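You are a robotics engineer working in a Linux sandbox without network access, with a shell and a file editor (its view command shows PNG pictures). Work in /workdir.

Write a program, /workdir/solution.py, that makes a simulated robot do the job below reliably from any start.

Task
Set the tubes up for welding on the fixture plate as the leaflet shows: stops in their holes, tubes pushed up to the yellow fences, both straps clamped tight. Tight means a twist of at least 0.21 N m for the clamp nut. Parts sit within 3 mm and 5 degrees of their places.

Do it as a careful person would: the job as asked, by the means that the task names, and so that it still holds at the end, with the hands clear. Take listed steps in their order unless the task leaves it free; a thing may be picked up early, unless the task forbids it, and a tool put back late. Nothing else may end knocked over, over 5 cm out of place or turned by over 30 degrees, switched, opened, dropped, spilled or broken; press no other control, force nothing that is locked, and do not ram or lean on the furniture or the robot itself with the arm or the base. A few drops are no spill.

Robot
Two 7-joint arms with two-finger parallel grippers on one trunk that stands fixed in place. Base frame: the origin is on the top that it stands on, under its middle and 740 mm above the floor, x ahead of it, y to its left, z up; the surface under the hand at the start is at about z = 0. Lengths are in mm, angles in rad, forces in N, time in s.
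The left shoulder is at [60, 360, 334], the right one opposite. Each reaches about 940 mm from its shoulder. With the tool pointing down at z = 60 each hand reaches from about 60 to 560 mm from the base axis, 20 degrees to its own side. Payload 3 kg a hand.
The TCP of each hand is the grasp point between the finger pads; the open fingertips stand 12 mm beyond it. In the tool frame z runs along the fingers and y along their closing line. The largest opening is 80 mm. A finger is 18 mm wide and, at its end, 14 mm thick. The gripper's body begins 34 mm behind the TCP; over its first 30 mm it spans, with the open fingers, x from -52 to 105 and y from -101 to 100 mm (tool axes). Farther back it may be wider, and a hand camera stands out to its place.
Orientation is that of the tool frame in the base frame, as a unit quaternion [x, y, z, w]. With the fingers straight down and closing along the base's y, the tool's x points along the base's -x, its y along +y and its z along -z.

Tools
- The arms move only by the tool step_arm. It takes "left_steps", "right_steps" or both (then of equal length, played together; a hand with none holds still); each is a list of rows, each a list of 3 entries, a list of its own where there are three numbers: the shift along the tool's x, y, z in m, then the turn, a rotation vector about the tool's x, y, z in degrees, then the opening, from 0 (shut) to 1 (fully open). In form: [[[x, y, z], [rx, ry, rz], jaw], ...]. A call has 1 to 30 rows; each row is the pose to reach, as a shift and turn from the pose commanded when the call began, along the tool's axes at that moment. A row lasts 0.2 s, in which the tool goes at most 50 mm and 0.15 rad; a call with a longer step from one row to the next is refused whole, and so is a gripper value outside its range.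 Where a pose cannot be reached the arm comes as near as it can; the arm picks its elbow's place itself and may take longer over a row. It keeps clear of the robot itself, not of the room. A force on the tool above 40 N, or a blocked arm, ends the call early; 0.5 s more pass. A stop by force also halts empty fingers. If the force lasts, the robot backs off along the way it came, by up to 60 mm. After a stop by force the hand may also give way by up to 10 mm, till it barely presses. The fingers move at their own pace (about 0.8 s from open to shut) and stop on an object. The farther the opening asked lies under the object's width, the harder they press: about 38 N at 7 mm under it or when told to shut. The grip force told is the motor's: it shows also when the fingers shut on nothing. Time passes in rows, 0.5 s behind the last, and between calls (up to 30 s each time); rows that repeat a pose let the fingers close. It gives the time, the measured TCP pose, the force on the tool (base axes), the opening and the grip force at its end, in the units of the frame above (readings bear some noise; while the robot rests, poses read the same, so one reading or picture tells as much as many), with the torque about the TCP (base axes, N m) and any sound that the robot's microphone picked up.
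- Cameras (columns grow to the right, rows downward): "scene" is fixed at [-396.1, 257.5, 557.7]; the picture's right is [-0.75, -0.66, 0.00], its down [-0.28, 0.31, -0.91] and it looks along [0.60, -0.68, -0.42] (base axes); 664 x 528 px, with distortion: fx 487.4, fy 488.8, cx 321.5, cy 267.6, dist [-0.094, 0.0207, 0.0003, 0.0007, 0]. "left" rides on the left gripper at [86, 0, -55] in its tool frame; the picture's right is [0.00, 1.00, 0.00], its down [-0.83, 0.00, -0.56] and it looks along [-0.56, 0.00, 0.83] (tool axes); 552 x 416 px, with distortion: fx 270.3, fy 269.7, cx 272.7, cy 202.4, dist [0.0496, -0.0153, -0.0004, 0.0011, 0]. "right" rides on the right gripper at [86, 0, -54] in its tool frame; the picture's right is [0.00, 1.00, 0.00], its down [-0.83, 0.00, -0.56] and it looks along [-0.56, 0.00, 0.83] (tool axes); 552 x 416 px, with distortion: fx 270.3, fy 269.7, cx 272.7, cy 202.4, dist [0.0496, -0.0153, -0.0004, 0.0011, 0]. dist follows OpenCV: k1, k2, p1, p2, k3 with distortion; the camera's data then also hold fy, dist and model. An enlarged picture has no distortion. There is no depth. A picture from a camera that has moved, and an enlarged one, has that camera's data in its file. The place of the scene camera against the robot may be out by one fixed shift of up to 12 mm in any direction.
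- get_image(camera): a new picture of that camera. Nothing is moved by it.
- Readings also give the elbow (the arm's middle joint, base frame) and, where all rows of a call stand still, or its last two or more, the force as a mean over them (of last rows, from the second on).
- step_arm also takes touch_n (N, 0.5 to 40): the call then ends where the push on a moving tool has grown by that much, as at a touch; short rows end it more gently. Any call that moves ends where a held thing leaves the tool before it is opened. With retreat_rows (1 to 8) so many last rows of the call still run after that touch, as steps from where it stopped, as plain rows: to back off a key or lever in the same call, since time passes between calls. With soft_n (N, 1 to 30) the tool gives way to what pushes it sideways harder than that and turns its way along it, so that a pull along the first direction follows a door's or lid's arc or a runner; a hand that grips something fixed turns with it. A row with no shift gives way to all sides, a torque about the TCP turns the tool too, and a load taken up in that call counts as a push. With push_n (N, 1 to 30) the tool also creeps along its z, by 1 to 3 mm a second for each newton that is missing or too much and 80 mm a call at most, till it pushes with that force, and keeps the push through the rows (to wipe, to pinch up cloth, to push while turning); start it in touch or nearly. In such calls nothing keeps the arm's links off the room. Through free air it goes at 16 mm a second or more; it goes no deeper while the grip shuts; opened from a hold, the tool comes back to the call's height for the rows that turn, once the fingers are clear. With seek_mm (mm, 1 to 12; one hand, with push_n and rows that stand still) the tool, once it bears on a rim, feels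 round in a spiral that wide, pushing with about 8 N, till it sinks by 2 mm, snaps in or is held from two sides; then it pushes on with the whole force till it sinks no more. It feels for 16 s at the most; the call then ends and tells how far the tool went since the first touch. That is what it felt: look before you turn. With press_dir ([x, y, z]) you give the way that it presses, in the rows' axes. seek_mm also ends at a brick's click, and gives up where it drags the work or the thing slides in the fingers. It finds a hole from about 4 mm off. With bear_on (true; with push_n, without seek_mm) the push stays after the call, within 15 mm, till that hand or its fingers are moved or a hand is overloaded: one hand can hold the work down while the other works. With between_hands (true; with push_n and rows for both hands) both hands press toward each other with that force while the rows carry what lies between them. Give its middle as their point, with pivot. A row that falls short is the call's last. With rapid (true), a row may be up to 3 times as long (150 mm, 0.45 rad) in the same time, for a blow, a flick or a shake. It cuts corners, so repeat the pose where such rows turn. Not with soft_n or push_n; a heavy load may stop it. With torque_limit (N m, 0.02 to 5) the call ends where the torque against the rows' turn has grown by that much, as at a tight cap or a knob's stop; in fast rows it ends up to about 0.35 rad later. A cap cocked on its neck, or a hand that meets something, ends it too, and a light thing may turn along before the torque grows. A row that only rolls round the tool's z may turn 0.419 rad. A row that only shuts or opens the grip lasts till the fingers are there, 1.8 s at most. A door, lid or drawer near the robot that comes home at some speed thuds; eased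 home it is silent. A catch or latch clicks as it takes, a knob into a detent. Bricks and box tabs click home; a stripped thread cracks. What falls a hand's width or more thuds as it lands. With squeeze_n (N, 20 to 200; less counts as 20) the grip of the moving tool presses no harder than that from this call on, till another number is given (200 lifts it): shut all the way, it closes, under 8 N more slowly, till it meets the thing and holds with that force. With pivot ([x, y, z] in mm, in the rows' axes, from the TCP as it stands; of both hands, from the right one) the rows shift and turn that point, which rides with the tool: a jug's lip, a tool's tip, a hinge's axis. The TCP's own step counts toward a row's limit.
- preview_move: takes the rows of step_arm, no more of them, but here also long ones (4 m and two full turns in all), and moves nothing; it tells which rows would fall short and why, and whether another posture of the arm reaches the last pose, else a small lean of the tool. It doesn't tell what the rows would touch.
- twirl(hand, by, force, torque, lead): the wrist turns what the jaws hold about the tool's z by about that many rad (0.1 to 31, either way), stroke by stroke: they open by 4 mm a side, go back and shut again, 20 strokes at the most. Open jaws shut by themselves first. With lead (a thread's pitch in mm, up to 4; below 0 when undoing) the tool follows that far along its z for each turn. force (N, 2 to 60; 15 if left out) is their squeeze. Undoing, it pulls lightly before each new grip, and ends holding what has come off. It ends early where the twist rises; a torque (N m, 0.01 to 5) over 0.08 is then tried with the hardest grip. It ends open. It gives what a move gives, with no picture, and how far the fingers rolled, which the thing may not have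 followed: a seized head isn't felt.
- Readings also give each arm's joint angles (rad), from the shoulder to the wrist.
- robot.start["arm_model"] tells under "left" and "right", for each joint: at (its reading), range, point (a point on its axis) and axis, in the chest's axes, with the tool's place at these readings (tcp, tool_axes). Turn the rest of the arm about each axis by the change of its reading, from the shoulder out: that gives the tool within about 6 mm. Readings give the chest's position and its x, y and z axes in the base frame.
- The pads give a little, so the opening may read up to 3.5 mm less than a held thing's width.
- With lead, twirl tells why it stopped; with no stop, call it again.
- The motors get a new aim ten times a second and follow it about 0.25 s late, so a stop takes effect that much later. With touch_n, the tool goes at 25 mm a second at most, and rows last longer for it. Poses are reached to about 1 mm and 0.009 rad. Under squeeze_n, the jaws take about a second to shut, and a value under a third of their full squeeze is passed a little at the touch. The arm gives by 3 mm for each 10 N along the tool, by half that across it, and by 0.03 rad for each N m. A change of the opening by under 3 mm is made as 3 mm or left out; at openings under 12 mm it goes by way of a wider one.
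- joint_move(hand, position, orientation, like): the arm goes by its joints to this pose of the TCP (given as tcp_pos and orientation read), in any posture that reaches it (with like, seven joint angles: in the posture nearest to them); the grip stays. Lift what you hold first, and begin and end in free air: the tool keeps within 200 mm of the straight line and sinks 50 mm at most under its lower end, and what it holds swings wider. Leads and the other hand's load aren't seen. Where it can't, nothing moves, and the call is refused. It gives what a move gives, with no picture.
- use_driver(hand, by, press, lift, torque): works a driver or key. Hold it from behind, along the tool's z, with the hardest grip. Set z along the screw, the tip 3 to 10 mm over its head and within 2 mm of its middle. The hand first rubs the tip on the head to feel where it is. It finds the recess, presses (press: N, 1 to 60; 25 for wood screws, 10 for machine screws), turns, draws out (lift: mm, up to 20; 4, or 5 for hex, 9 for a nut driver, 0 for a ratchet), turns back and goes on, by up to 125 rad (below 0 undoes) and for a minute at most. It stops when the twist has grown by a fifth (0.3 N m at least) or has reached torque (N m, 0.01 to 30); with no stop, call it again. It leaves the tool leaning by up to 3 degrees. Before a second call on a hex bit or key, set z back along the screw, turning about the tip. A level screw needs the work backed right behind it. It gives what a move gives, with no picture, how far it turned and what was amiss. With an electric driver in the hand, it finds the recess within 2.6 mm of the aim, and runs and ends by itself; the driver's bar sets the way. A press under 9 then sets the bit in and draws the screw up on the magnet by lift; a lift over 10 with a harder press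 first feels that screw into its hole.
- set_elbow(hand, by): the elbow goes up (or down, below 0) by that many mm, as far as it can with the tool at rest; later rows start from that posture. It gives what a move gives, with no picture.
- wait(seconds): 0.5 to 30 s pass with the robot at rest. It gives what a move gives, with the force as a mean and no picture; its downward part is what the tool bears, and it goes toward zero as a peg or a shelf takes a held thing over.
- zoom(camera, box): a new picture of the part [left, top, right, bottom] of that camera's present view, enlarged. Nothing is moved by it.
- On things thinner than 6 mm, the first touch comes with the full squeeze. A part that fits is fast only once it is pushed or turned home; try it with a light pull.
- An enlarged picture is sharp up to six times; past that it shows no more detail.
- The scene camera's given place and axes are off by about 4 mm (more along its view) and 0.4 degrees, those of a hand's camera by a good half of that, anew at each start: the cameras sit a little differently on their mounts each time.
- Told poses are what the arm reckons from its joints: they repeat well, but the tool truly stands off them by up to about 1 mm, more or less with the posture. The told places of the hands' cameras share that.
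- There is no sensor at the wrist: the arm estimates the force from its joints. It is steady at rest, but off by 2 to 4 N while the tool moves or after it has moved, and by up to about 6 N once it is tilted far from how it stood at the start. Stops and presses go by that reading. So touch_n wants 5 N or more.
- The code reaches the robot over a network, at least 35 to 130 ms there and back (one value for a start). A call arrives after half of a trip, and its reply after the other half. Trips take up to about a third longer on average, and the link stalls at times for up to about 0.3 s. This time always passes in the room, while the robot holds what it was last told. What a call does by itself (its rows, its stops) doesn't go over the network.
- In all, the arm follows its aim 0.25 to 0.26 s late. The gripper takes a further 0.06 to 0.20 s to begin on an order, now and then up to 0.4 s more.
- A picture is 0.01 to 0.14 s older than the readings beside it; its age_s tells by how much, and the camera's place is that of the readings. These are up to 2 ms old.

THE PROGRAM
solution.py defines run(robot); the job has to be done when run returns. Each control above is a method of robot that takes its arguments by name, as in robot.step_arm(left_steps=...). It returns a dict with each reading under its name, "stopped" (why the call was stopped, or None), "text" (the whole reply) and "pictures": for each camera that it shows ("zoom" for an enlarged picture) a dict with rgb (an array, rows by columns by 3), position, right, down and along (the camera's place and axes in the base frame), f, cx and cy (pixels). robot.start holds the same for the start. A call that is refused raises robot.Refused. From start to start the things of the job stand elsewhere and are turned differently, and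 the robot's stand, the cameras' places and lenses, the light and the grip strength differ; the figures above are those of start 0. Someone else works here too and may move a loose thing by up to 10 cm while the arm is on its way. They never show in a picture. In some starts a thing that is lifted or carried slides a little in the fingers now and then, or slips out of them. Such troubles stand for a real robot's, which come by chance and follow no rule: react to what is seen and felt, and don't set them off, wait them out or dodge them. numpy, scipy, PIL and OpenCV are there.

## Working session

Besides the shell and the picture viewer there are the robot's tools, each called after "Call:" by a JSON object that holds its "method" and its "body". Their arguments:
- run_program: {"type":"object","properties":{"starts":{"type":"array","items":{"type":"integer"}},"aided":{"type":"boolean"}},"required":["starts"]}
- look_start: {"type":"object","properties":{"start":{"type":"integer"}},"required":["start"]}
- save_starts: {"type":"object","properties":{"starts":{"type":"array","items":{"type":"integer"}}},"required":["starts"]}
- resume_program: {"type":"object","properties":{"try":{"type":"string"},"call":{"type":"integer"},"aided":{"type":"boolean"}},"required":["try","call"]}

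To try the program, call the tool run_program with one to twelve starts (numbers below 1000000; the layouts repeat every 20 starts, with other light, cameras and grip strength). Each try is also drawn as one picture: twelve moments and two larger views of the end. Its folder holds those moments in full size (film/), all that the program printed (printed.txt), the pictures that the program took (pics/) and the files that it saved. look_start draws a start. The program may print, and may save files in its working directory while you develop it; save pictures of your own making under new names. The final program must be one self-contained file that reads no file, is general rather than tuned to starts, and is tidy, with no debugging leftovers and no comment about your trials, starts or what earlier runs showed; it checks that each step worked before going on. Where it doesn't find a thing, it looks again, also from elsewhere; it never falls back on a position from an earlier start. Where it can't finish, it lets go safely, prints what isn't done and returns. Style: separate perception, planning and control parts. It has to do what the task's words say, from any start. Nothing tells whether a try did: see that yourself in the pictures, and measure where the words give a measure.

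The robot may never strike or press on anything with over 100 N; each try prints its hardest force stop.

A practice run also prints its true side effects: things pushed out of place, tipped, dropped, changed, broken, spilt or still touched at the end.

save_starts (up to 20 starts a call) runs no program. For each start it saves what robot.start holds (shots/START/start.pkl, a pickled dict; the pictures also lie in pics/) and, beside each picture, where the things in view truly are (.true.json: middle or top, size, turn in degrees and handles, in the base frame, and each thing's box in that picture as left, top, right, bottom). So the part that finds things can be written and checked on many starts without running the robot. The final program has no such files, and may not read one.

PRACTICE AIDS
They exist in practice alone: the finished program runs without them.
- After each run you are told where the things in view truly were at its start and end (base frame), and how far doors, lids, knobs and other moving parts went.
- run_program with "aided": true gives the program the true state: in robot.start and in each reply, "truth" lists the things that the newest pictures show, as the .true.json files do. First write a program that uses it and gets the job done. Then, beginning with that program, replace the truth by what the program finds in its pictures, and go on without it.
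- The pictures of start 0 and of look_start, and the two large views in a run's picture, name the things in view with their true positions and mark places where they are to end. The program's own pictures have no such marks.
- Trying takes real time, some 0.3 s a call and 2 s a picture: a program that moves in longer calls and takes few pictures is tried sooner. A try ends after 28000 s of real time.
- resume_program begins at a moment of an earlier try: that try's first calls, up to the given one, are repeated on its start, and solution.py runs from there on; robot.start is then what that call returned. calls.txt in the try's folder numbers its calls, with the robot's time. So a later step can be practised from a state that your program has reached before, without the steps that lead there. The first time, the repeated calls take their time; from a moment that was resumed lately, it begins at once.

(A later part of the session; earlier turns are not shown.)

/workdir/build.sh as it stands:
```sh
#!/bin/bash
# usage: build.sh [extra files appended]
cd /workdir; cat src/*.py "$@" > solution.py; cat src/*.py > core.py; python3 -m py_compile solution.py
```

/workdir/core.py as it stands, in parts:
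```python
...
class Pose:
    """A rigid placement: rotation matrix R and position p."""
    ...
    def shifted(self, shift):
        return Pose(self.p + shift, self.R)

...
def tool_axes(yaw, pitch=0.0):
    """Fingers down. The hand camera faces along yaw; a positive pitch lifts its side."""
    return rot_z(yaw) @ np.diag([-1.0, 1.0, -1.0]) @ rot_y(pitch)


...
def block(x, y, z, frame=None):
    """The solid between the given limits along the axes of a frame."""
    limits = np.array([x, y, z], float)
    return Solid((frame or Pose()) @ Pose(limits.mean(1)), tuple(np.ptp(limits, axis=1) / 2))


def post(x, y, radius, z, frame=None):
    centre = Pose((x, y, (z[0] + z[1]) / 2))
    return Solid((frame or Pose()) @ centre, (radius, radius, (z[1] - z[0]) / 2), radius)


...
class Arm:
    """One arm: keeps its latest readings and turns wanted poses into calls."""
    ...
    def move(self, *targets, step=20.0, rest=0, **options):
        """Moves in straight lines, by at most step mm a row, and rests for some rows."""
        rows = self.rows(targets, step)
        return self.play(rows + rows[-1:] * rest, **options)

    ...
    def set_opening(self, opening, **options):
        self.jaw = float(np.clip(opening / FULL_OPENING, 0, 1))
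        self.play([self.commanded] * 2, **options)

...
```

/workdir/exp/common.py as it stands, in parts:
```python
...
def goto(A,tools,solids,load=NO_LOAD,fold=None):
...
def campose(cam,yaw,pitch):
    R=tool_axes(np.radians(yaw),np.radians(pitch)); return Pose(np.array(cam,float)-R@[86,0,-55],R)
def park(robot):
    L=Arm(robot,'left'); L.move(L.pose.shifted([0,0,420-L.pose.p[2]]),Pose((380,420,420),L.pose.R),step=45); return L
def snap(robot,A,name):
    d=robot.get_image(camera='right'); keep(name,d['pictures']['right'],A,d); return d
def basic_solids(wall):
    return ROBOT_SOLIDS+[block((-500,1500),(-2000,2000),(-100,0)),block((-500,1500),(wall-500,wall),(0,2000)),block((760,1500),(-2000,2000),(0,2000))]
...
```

View /workdir/v/t.png

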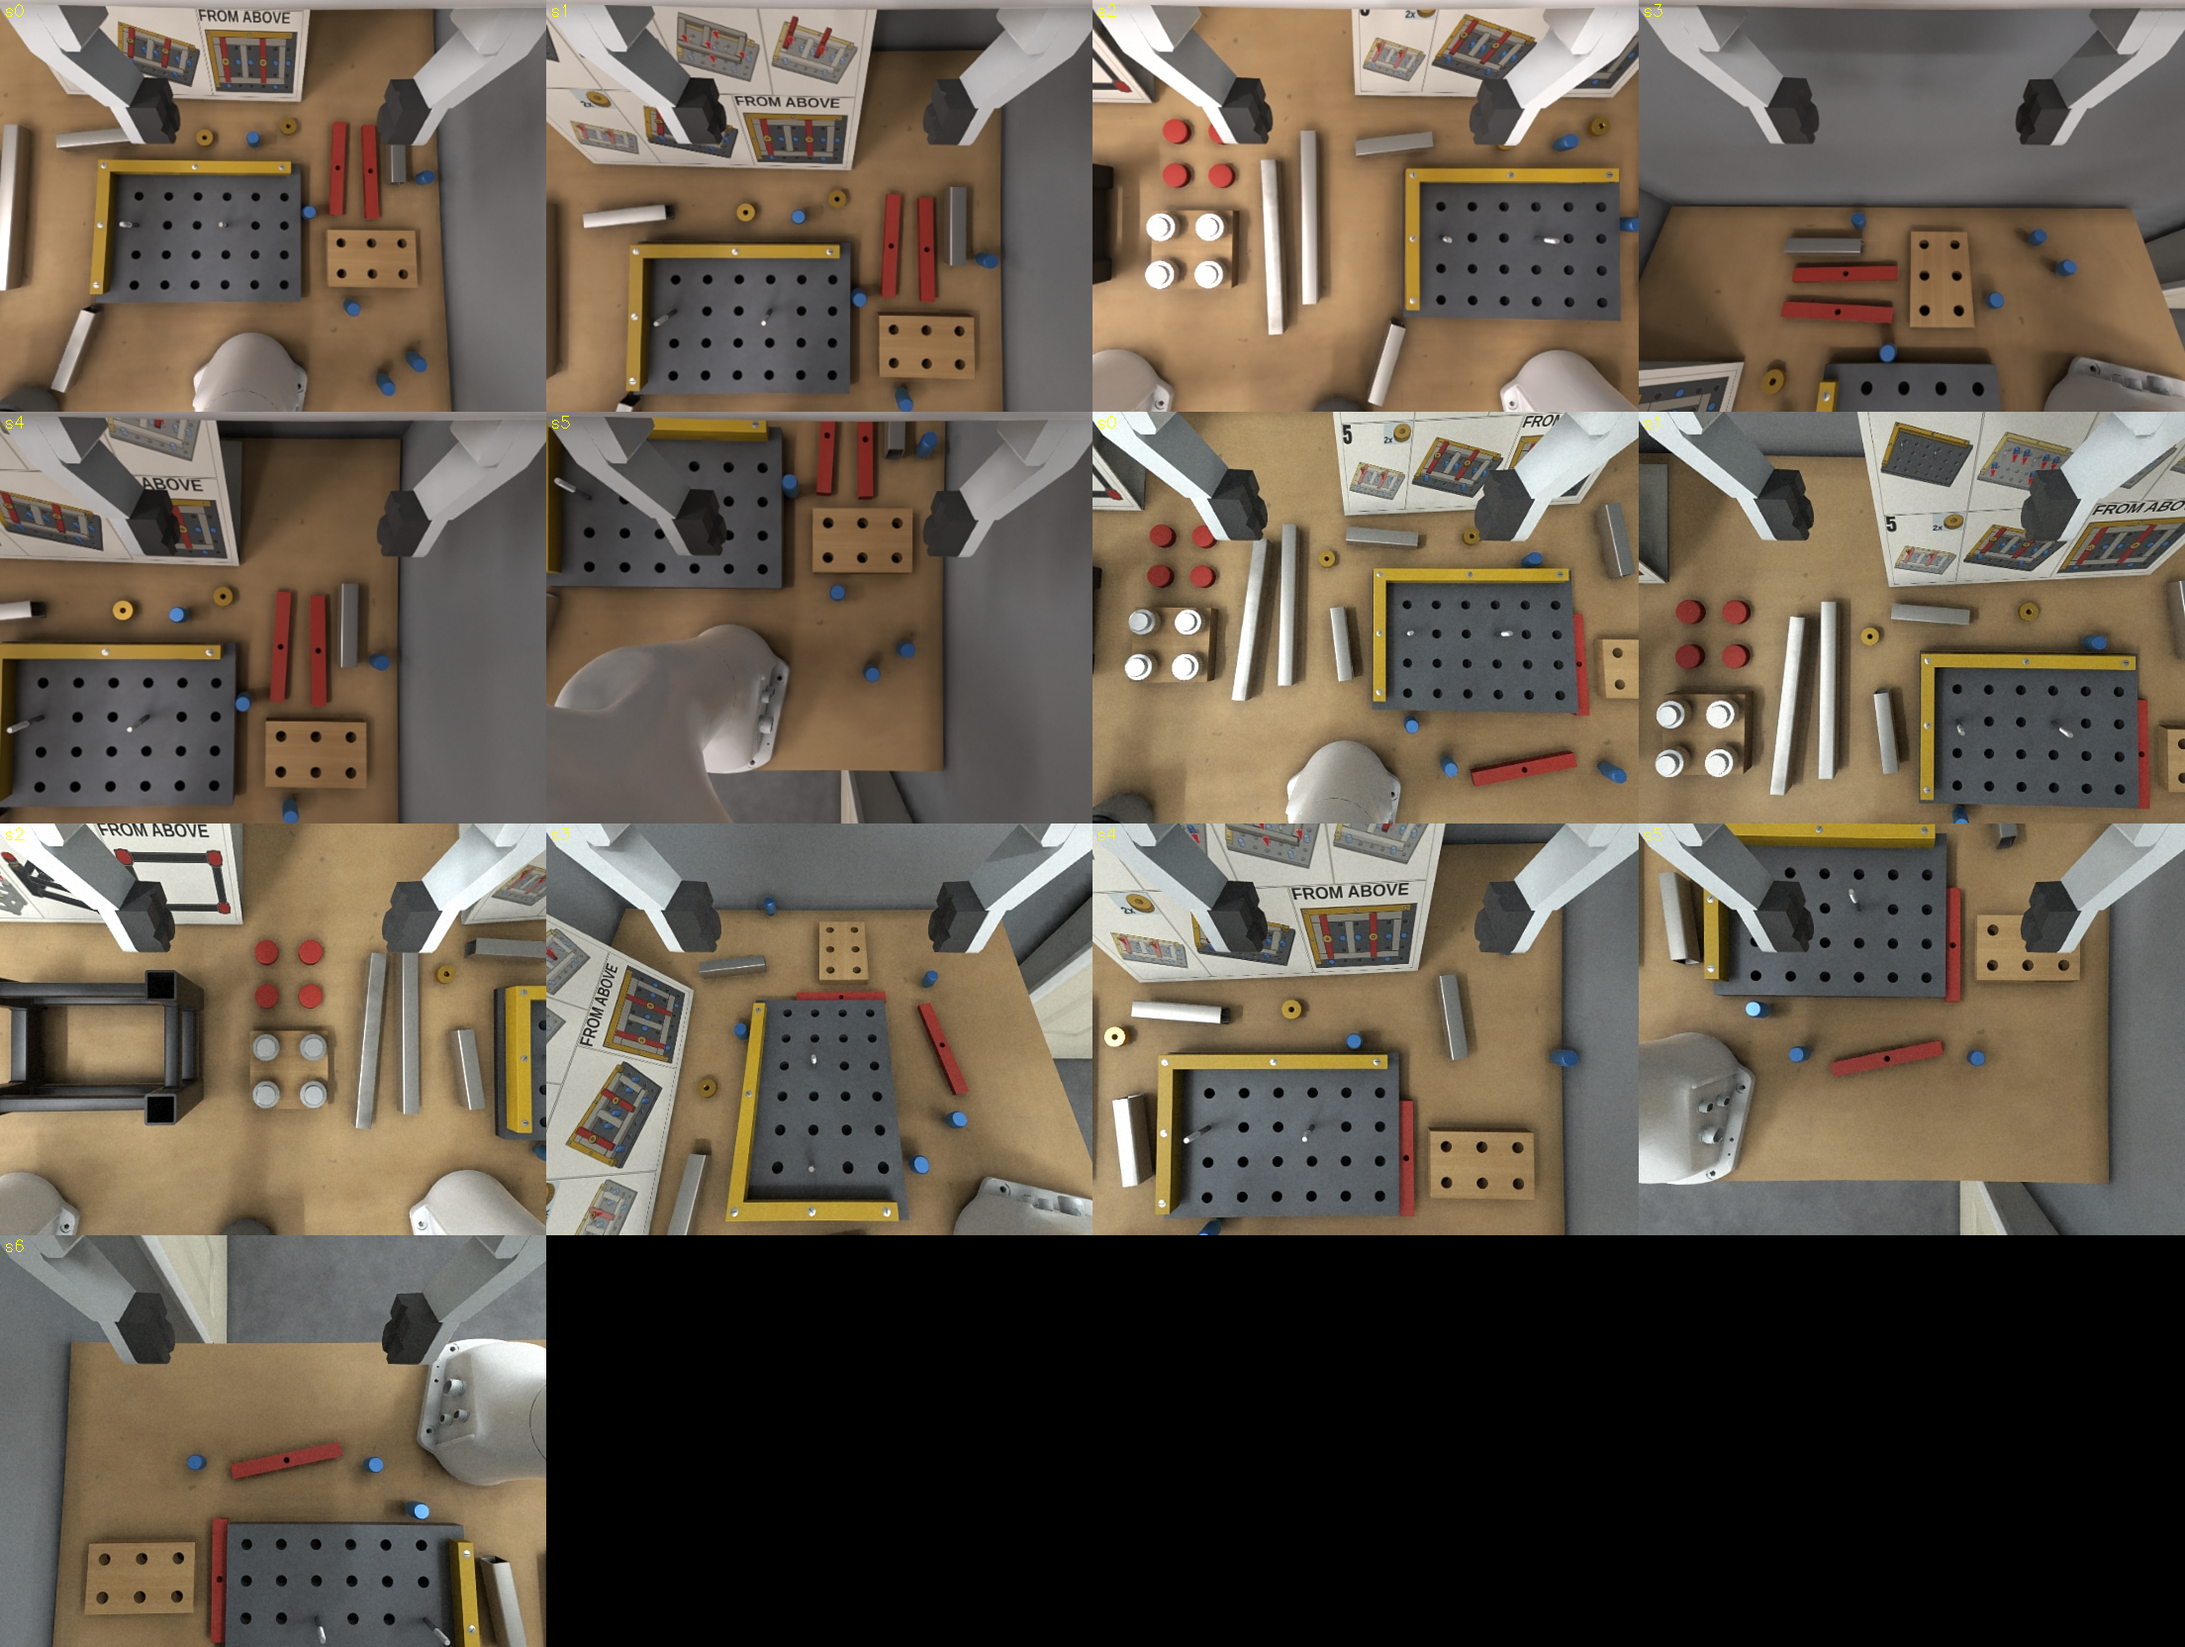

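```bash
cd /workdir
cat > exp/touch.py <<'E'
def touch(A,d,name,**k):
    p0=A.pose.p.copy(); f0=A.force.copy()
    A.move(A.commanded.shifted(d),step=3,touch_n=6); t=A.reply['text'].split('\n')[-1]
    print(name,A.pose.p,'dF',A.force-f0,t if name=='table' else A.reply['stopped'] is not None)
    A.move(Pose(p0,A.commanded.R))
def run(robot):
    A=Arm(robot,'right'); park(robot)
    plate=[block((184,424),(-750,-405),(0,20)),block((400,421),(-730,-405),(0,42)),block((200,421),(-431,-409),(0,42)),post(312.5,-468.6,7,(0,72)),post(312.5,-618.6,7,(0,72)),block((530,760),(-800,-340),(0,270))]
    solids=basic_solids(-1000)+plate+[block((-100,530),(-1000,-750),(0,36)),block((-100,180),(-1000,-400),(0,36)),block((424,600),(-1000,0),(0,36))]
    def at(p,yaw,pitch,fold=None,low=20):
        T=Pose(p,tool_axes(np.radians(yaw),np.radians(pitch)))
        ok=goto(A,[T,T.shifted([0,0,-low])],solids,fold=fold); return ok
    i=0
    for cam,yaw,pitch,fold in [((290,-600,330),0,30,None),((290,-600,330),90,20,None),((330,-600,330),170,-5,None),((290,-560,330),-90,30,None),((200,-600,250),0,5,None)]:
        if goto(A,[campose(cam,yaw,pitch)],solids,fold=fold): snap(robot,A,'c%02d'%i)
        i+=1
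    for p,yaw,pitch,fold in [((312,-670,110),0,0,False),((312,-670,110),90,0,False),((312,-670,110),-90,0,False),((312,-670,110),0,0,True),((312,-670,110),90,0,True),((312,-570,110),180,0,True),((312,-520,110),0,0,True),((312,-520,110),-90,0,True),((312,-520,110),0,25,False),((250,-500,90),-30,45,False),((250,-650,90),-50,20,False),((380,-600,110),90,0,False)]:
        if at(p,yaw,pitch,fold): snap(robot,A,'c%02d'%i); print(i,A.joints,A.pose.p-p)
        i+=1
    A.set_opening(0)
    if at((480,-740,50),0,0,False): touch(A,[0,0,-45],'table')
    if at((337,-693,55),0,0,False): touch(A,[0,0,-30],'plate')
    if at((410,-640,75),0,0,False): touch(A,[0,0,-30],'fence')
    if at((312.5,-618.6-7,100),0,0,False): touch(A,[0,0,-30],'stud')
    for pitch in (50,60):
        if at((240,-620,70),-90,pitch,low=5): touch(A,[0,0,-45],'box%d'%pitch)
    for pitch in (-35,-45):
        if at((240,-590,75),90,pitch,low=5): touch(A,[0,0,-45],'cam%d'%pitch)
    if at((300,-900,200),90,60,low=5):
        print(A.joints); touch(A,[0,-85,0],'wall'); A.move(A.commanded.shifted([0,-80,0]),step=5,touch_n=6); touch(A,[0,-85,0],'wall')
E
./build.sh exp/common.py exp/touch.py
```

```text
(no output)
```

Call:
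{"method": "run_program", "body": {"starts": [4]}}

```text
start 4: the program ran to its end; ended at 135 s after 72 calls; force stops 1, the hardest at 40 N; side effects: none; picture: runs/011_start4/film.png
truly, at the start (base frame, mm): long tube middle [341.0, -199.0, 13.0], turned -5.0 degrees; long tube middle [365.0, -260.0, 13.0], turned 0.0 degrees; short tube middle [297.0, -352.0, 13.0], turned 8.0 degrees; short tube middle [484.0, -421.0, 13.0], turned -94.0 degrees; short tube middle [478.0, -823.0, 13.0], turned 9.0 degrees; round stop middle [165.0, -470.0, 17.0], turned 124.0 degrees; round stop middle [442.0, -677.0, 17.0], turned -75.0 degrees; round stop middle [583.0, -907.0, 17.0], turned 21.0 degrees; round stop middle [100.0, -530.0, 17.0], turned 119.0 degrees; round stop middle [96.0, -789.0, 17.0], turned -29.0 degrees; round stop middle [418.0, -982.0, 17.0], turned 156.0 degrees; clamp strap middle [266.0, -755.0, 6.0], turned -90.0 degrees; clamp strap middle [93.0, -656.0, 6.0], turned 12.0 degrees; clamp nut middle [448.0, -323.0, 6.0], turned -10.0 degrees; clamp nut middle [490.0, -581.0, 6.0], turned 43.0 degrees; rubber glide middle [486.0, -34.0, 6.0], turned -90.0 degrees
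truly, at the end (base frame, mm): long tube middle [341.0, -199.0, 13.0], turned -5.0 degrees; long tube middle [365.0, -260.0, 13.0], turned 0.0 degrees; short tube middle [297.0, -352.0, 13.0], turned 8.0 degrees; short tube middle [484.0, -421.0, 13.0], turned -94.0 degrees; short tube middle [478.0, -823.0, 13.0], turned 9.0 degrees; round stop middle [482.0, -720.0, 12.0], turned -137.0 degrees; round stop middle [583.0, -907.0, 17.0], turned 21.0 degrees; round stop middle [96.0, -789.0, 17.0], turned -29.0 degrees; round stop middle [418.0, -982.0, 17.0], turned 156.0 degrees; clamp strap middle [266.0, -755.0, 6.0], turned -90.0 degrees; clamp strap middle [93.0, -656.0, 6.0], turned 12.0 degrees; clamp nut middle [448.0, -323.0, 6.0], turned -10.0 degrees; clamp nut middle [490.0, -581.0, 6.0], turned 43.0 degrees; stop block middle [260.0, -865.0, 9.0], turned -90.0 degrees; upturned stool frame middle [335.0, 215.0, 60.0], turned -90.0 degrees
no posture [ 290.  -538.   248.9]
5 [-0.09  0.07 -0.78  2.73  0.14  0.37 -0.99] [ 0.4 -0.3 -0.2]
6 [ 0.01  0.07 -0.87  2.73  0.15  0.37 -2.57] [0.  0.2 0.2]
7 [-0.15  0.06 -0.71  2.73  0.1   0.36  0.61] [-0.4  0.1 -0.2]
no posture [ 312. -670.  110.]
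no posture [ 312. -670.  110.]
10 [-0.17  0.31 -0.62  2.41 -2.77 -0.51 -1.09] [-0.1  0.2 -0.4]
11 [ 0.32  0.34 -1.05  2.54 -2.52 -0.52  1.87] [ 0.4 -0.2 -0.6]
12 [ 0.05  0.26 -0.72  2.5  -2.76 -0.48 -2.56] [0.5 0.1 0.3]
13 [ 0.45 -0.07 -0.95  2.77 -0.35  0.84 -0.2 ] [0.6 0.2 0.3]
14 [ 0.35  0.21 -0.9   2.7   0.11  1.11 -0.17] [-0.1  0.   0. ]
15 [ 0.09  0.21 -1.01  2.65  0.23  0.75 -0.27] [-0.1  0.1 -0.2]
16 [ 0.07  0.06 -0.68  2.73  0.1   0.37 -2.29] [ 0.   0.2 -0.1]
no posture [ 480. -740.   50.]
plate [ 337.3 -692.7   31.9] dF [-1.7 -0.7 -1.1] True
fence [ 410.9 -640.1   51.8] dF [2.1 0.5 1.6] True
stud [ 312.7 -625.6   79.5] dF [-0.1 -0.2  1.9] True
box50 [ 240.2 -620.3   34.3] dF [ 0.1 -0.1  1.9] True
box60 [ 240.4 -620.3   41.9] dF [-1.2  0.4 -0.1] True
cam-35 [ 240.2 -590.7   42.8] dF [-2.2  0.6  2.4] True
cam-45 [ 239.9 -590.    52. ] dF [-1.7 -0.8 -0.8] True
[-1.31  0.21  0.2   2.29 -2.27  0.55 -0.59]
wall [ 299.6 -984.6  199.4] dF [ 1.2  0.8 -0.4] False
wall [ 300.3 -985.1  199. ] dF [ 1.   0.3 -0.9] True
```

```bash
cd /workdir; ls; wc -l src/*; cat runs/011_start4/calls.txt | tail -40
```

```text
__pycache__
build.sh
core.py
exp
kin1.py
lib0.py
mont.py
pics
runs
shots
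solution.py
src
start0
v
   15 src/00_head.py
  125 src/10_geometry.py
  140 src/40_arm_model.py
  158 src/45_paths.py
   82 src/60_control.py
  520 total
33 60.2 s joint_move
34 61.7 s joint_move
35 61.7 s get_image
36 63.8 s joint_move
37 66.0 s joint_move
38 66.0 s get_image
39 67.8 s step_arm
40 70.0 s joint_move
41 72.7 s step_arm
42 73.7 s step_arm
43 74.7 s joint_move
44 76.0 s joint_move
45 78.7 s step_arm
46 79.8 s step_arm
47 82.2 s joint_move
48 84.7 s step_arm
49 86.0 s step_arm
50 87.5 s joint_move
51 89.4 s joint_move
52 92.8 s step_arm
53 93.7 s step_arm
54 94.7 s joint_move
55 95.8 s joint_move
56 98.6 s step_arm
57 99.5 s step_arm
58 104.0 s joint_move
59 105.5 s joint_move
60 108.8 s step_arm
61 109.8 s step_arm
62 110.8 s joint_move
63 112.4 s joint_move
64 115.0 s step_arm
65 115.9 s step_arm
66 118.0 s joint_move
67 121.0 s joint_move
68 127.4 s step_arm
69 128.9 s step_arm
70 132.7 s step_arm
71 133.9 s step_arm
72 134.6 s step_arm
```

```bash
cd /workdir; cat src/00_head.py src/10_geometry.py src/40_arm_model.py
```

```text
"""Sets an end panel up for tack welding on the fixture plate, as the leaflet shows.

Parts: geometry, perception, planning, control and the job itself.
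Lengths are in mm, angles in rad and forces in N unless a name says otherwise.
"""
import itertools
import re
from dataclasses import dataclass, field

import cv2
import numpy as np
from scipy.optimize import least_squares
from scipy.sparse.csgraph import dijkstra
from scipy.spatial.transform import Rotation


# ======================================================================================
# Geometry
# ======================================================================================

UP = np.array([0.0, 0.0, 1.0])


class Trouble(Exception):
    """A step did not work out; the caller may try it another way."""


def unit(v):
    v = np.asarray(v, float)
    return v / np.linalg.norm(v, axis=-1, keepdims=True)


def turn_about(axis, angle):
    """Rotation matrices about coordinate axis 0, 1 or 2; angle may be an array."""
    angle = np.asarray(angle, float)
    i, j = (axis + 1) % 3, (axis + 2) % 3
    m = np.zeros(angle.shape + (3, 3))
    m[..., axis, axis] = 1.0
    m[..., i, i] = m[..., j, j] = np.cos(angle)
    m[..., j, i] = np.sin(angle)
    m[..., i, j] = -m[..., j, i]
    return m


def rot_y(angle):
    return turn_about(1, angle)


def rot_z(angle):
    return turn_about(2, angle)


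def wrap(angle, period=2 * np.pi):
    return (angle + period / 2) % period - period / 2


class Pose:
    """A rigid placement: rotation matrix R and position p."""

    def __init__(self, p=(0.0, 0.0, 0.0), R=None):
        self.p = np.array(p, float)
        self.R = np.eye(3) if R is None else np.array(R, float)

    def __matmul__(self, other):
        return Pose(self.p + self.R @ other.p, self.R @ other.R)

    def __call__(self, points):
        return np.asarray(points, float) @ self.R.T + self.p

    def inverse(self):
        return Pose(-self.R.T @ self.p, self.R.T)

    def shifted(self, shift):
        return Pose(self.p + shift, self.R)

    def nudged(self, twist):
        """Moved by a shift and a rotation vector, both along its own axes."""
        return self @ Pose(twist[:3], Rotation.from_rotvec(twist[3:]).as_matrix())

    def twist_to(self, other):
        step = self.inverse() @ other
        return np.r_[step.p, Rotation.from_matrix(step.R).as_rotvec()]

    @property
    def yaw(self):
        return float(np.arctan2(self.R[1, 0], self.R[0, 0]))


def tool_axes(yaw, pitch=0.0):
    """Fingers down. The hand camera faces along yaw; a positive pitch lifts its side."""
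    return rot_z(yaw) @ np.diag([-1.0, 1.0, -1.0]) @ rot_y(pitch)


@dataclass(eq=False)
class Solid:
    """A box whose upright edges are rounded; fully rounded, it is a cylinder."""
    pose: Pose
    half: tuple
    rounding: float = 0.0

    def distance(self, points):
        d = np.abs((points - self.pose.p) @ self.pose.R) - self.half
        a, b = d[..., 0] + self.rounding, d[..., 1] + self.rounding
        flat = (np.hypot(np.maximum(a, 0), np.maximum(b, 0))
                + np.minimum(np.maximum(a, b), 0) - self.rounding)
        return (np.hypot(np.maximum(flat, 0), np.maximum(d[..., 2], 0))
                + np.minimum(np.maximum(flat, d[..., 2]), 0))

    def bounds(self):
        reach = np.abs(self.pose.R) @ self.half
        return self.pose.p - reach, self.pose.p + reach


def block(x, y, z, frame=None):
    """The solid between the given limits along the axes of a frame."""
    limits = np.array([x, y, z], float)
    return Solid((frame or Pose()) @ Pose(limits.mean(1)), tuple(np.ptp(limits, axis=1) / 2))


def post(x, y, radius, z, frame=None):
    centre = Pose((x, y, (z[0] + z[1]) / 2))
    return Solid((frame or Pose()) @ centre, (radius, radius, (z[1] - z[0]) / 2), radius)


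def box_surface(x, y, z, spacing):
    """Points on the faces of a box."""
    lines = [np.linspace(a, b, int(np.ceil(abs(b - a) / spacing)) + 1) for a, b in (x, y, z)]
    points = np.stack(np.meshgrid(*lines, indexing="ij"), -1).reshape(-1, 3)
    on_face = (points == points.min(0)) | (points == points.max(0))
    return points[on_face.any(1)]


def beads(start, end, radius, count):
    """A row of balls as rows of x, y, z, radius."""
    return np.c_[np.linspace(start, end, count), np.full(count, radius)]


def as_balls(points, radius=0.0):
    return np.c_[points, np.full(len(points), radius)]


# ======================================================================================
# Planning: the right arm's kinematics and shape
# ======================================================================================

SHOULDER = np.array([60.0, -360.0, 334.0])
UPPER_ARM = np.array([82.5, 0.0, 316.0])
FOREARM = np.array([-82.5, 0.0, 384.0])
WRIST_TO_TCP = np.array([-88.0, 0.0, 207.0])
JOINT_LOW = np.array([-2.862, -1.727, -2.862, 0.105, -2.862, -0.575, -3.647])
JOINT_HIGH = np.array([2.862, 1.727, 2.862, 3.036, 2.862, 3.124, 2.076])
ROLL_SAMPLES = np.arange(JOINT_LOW[6] + 0.06, JOINT_HIGH[6] - 0.05, 0.1)
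FULL_OPENING = 80.0
FINGER_REACH = 12.0      # of the fingertips beyond the TCP
FINGER_THICKNESS = 14.0
FINGER_HALF_WIDTH = 9.0
SELF_MARGIN = 22.0       # that the controller keeps between the arm's own links

CAMERA_CUBE = Pose((92.0, 0.0, -64.0), rot_y(-0.593))(
    box_surface((-12, 12), (-13, 13), (-12, 12), 12))
PALM_POINTS = np.vstack([
    box_surface((-20, 20), (-102, 102), (-42, -34), 8),
    box_surface((-25, 25), (-102, 102), (-72, -56), 17),
    box_surface((-31, 31), (-104, 102), (-115, -90), 26),
    box_surface((-52, -30), (-20, 20), (-85, -48), 11),
    box_surface((-38, 38), (-100, -45), (-150, -115), 38),
    CAMERA_CUBE, np.linspace((30, 0, -92), (80, 0, -68), 5)])
WRIST_BALLS = beads((0, 0, -150), (0, 0, -255), 46, 4)
FOREARM_BALLS = np.vstack([
    beads((0, 50, 0), (0, -5, 0), 50, 2), beads((0, 95, 0), (0, 85, -120), 42, 3),
    beads((0, 60, -170), (0, 0, -260), 50, 3)])
ELBOW_BALLS = beads((0, -60, 0), (0, 60, 0), 62, 3)
COARSE_HAND_BALLS = np.vstack([
    beads((0, -84, -54), (0, 84, -54), 25, 8), beads((0, -74, -95), (0, 74, -95), 35, 5),
    [(92, 0, -64, 20), (55, 0, -82, 12), (-41, 0, -66, 24), (0, -70, -132, 40)]])
ROBOT_FOOT = post(62, -352, 102, (-50, 160))
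ROBOT_SOLIDS = [ROBOT_FOOT, block((-130, 50), (-475, -245), (-50, 110)),
                post(0, 0, 60, (-50, 1500)), block((-65, 65), (-125, 125), (-50, 125)),
                post(60, 360, 150, (-50, 900))]


def finger_points(opening):
    """Points on both fingers; they flare out behind the pads."""
    inner = opening / 2
    finger = np.vstack([
        box_surface((-9, 9), (inner, inner + FINGER_THICKNESS), (-6, FINGER_REACH), 5),
        box_surface((-10, 10), (inner + 14, inner + 20), (-14, -13), 7),
        box_surface((-11, 11), (inner + 15, inner + 26), (-32, -22), 8)])
    return np.vstack([finger, finger * (1, -1, 1)])


def hand_balls(opening, fine):
    """The hand's shape in the tool frame, closely or roughly."""
    if fine:
        return as_balls(np.vstack([finger_points(opening), PALM_POINTS]))
    y = opening / 2
    fingers = [(0, s * (y + dy), z, 13) for s in (1, -1) for dy, z in ((7, 2), (17, -22))]
    return np.vstack([fingers, COARSE_HAND_BALLS])


class Postures:
    """Forward kinematics of a stack of joint vectors."""

    def __init__(self, joints):
        q = self.q = np.atleast_2d(joints)
        self.R1 = rot_z(q[:, 0])
        self.R2 = self.R1 @ rot_y(q[:, 1])
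        self.R3 = self.R2 @ rot_z(q[:, 2])
        r4 = self.R3 @ rot_y(q[:, 3])
        self.R5 = r4 @ rot_z(q[:, 4])
        r6 = self.R5 @ rot_y(q[:, 5])
        self.R = r6 @ rot_z(q[:, 6])
        self.elbow = SHOULDER + self.R3 @ UPPER_ARM
        self.wrist = self.elbow + r4 @ FOREARM
        self.p = self.wrist + r6 @ WRIST_TO_TCP

    def tool(self, index=0):
        return Pose(self.p[index], self.R[index])

    def on_tool(self, balls):
        return carried(balls, self.p, self.R)

    def link_balls(self):
        return np.concatenate([self.on_tool(WRIST_BALLS),
                               carried(FOREARM_BALLS, self.wrist, self.R5),
                               carried(ELBOW_BALLS, self.elbow, self.R3)], 1)

    def joint_room(self):
        return np.minimum(self.q - JOINT_LOW, JOINT_HIGH - self.q).min(1)

    def self_room(self, balls):
        """How far the balls stay outside the controller's margin round the shoulder."""
        hub, n = 72 * self.R1[:, :, 1], len(self.q)
        neck = np.tile(SHOULDER - 134 * UP, (n, 1))
        upper = SHOULDER + 150 * self.R2[:, :, 2]
        links = [(neck - 100 * UP, neck), (neck, SHOULDER - hub), (SHOULDER - hub, SHOULDER + hub),
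                 (SHOULDER + hub, upper), (upper, SHOULDER + 220 * self.R2[:, :, 2])]
        room = np.full(n, np.inf)
        for a, b in links:
            along, offset = (b - a)[:, None], balls[..., :3] - a[:, None]
            t = np.clip((offset * along).sum(-1) / (along * along).sum(-1), 0, 1)
            gap = np.linalg.norm(offset - t[..., None] * along, axis=-1) - balls[..., 3]
            room = np.minimum(room, gap.min(1))
        return room - 58 - SELF_MARGIN


def carried(balls, positions, rotations):
    """Balls given in a moving frame, placed at each of a stack of poses."""
    out = np.empty((len(positions), len(balls), 4))
    out[..., :3] = balls[:, :3] @ rotations.transpose(0, 2, 1) + positions[:, None]
    out[..., 3] = balls[:, 3]
    return out


def inverse_kinematics(tool, rolls=ROLL_SAMPLES):
    """All joint vectors that reach a tool pose, for each given angle of the last joint."""
    r6 = tool.R @ rot_z(-rolls)
    wrist = tool.p - r6 @ WRIST_TO_TCP - SHOULDER
    upper, fore = np.linalg.norm(UPPER_ARM), np.linalg.norm(FOREARM)
    bend = ((wrist ** 2).sum(1) - upper ** 2 - fore ** 2) / (2 * upper * fore)
    straight = np.arctan2(UPPER_ARM[0], UPPER_ARM[2]) - np.arctan2(FOREARM[0], FOREARM[2])
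    q4 = np.arccos(np.clip(bend, -1, 1)) + straight
    in_link4 = rot_y(-q4) @ UPPER_ARM + FOREARM
    in_link6 = np.einsum("nji,nj->ni", r6, wrist)
    lean = in_link4[:, 2] / np.hypot(in_link6[:, 0], in_link6[:, 2])
    possible = (np.abs(bend) < 1) & (np.abs(lean) < 1)
    found = []
    for fold in (1, -1):
        q6 = np.arctan2(-in_link6[:, 0], in_link6[:, 2]) + fold * np.arccos(np.clip(lean, -1, 1))
        q6 = wrap(q6 - 1.3) + 1.3
        in_link5 = np.einsum("nij,nj->ni", rot_y(q6), in_link6) * np.sign(in_link4[:, :1])
        q5 = -np.arctan2(in_link5[:, 1], in_link5[:, 0])
        r3 = r6 @ rot_y(-q6) @ rot_z(-q5) @ rot_y(-q4)
        for s in (1, -1):
            q = np.c_[np.arctan2(s * r3[:, 1, 2], s * r3[:, 0, 2]),
                      s * np.arccos(np.clip(r3[:, 2, 2], -1, 1)),
                      np.arctan2(s * r3[:, 2, 1], -s * r3[:, 2, 0]), q4, q5, q6, rolls]
            found.append(q[possible & (q > JOINT_LOW).all(1) & (q < JOINT_HIGH).all(1)])
    return np.vstack(found)
```

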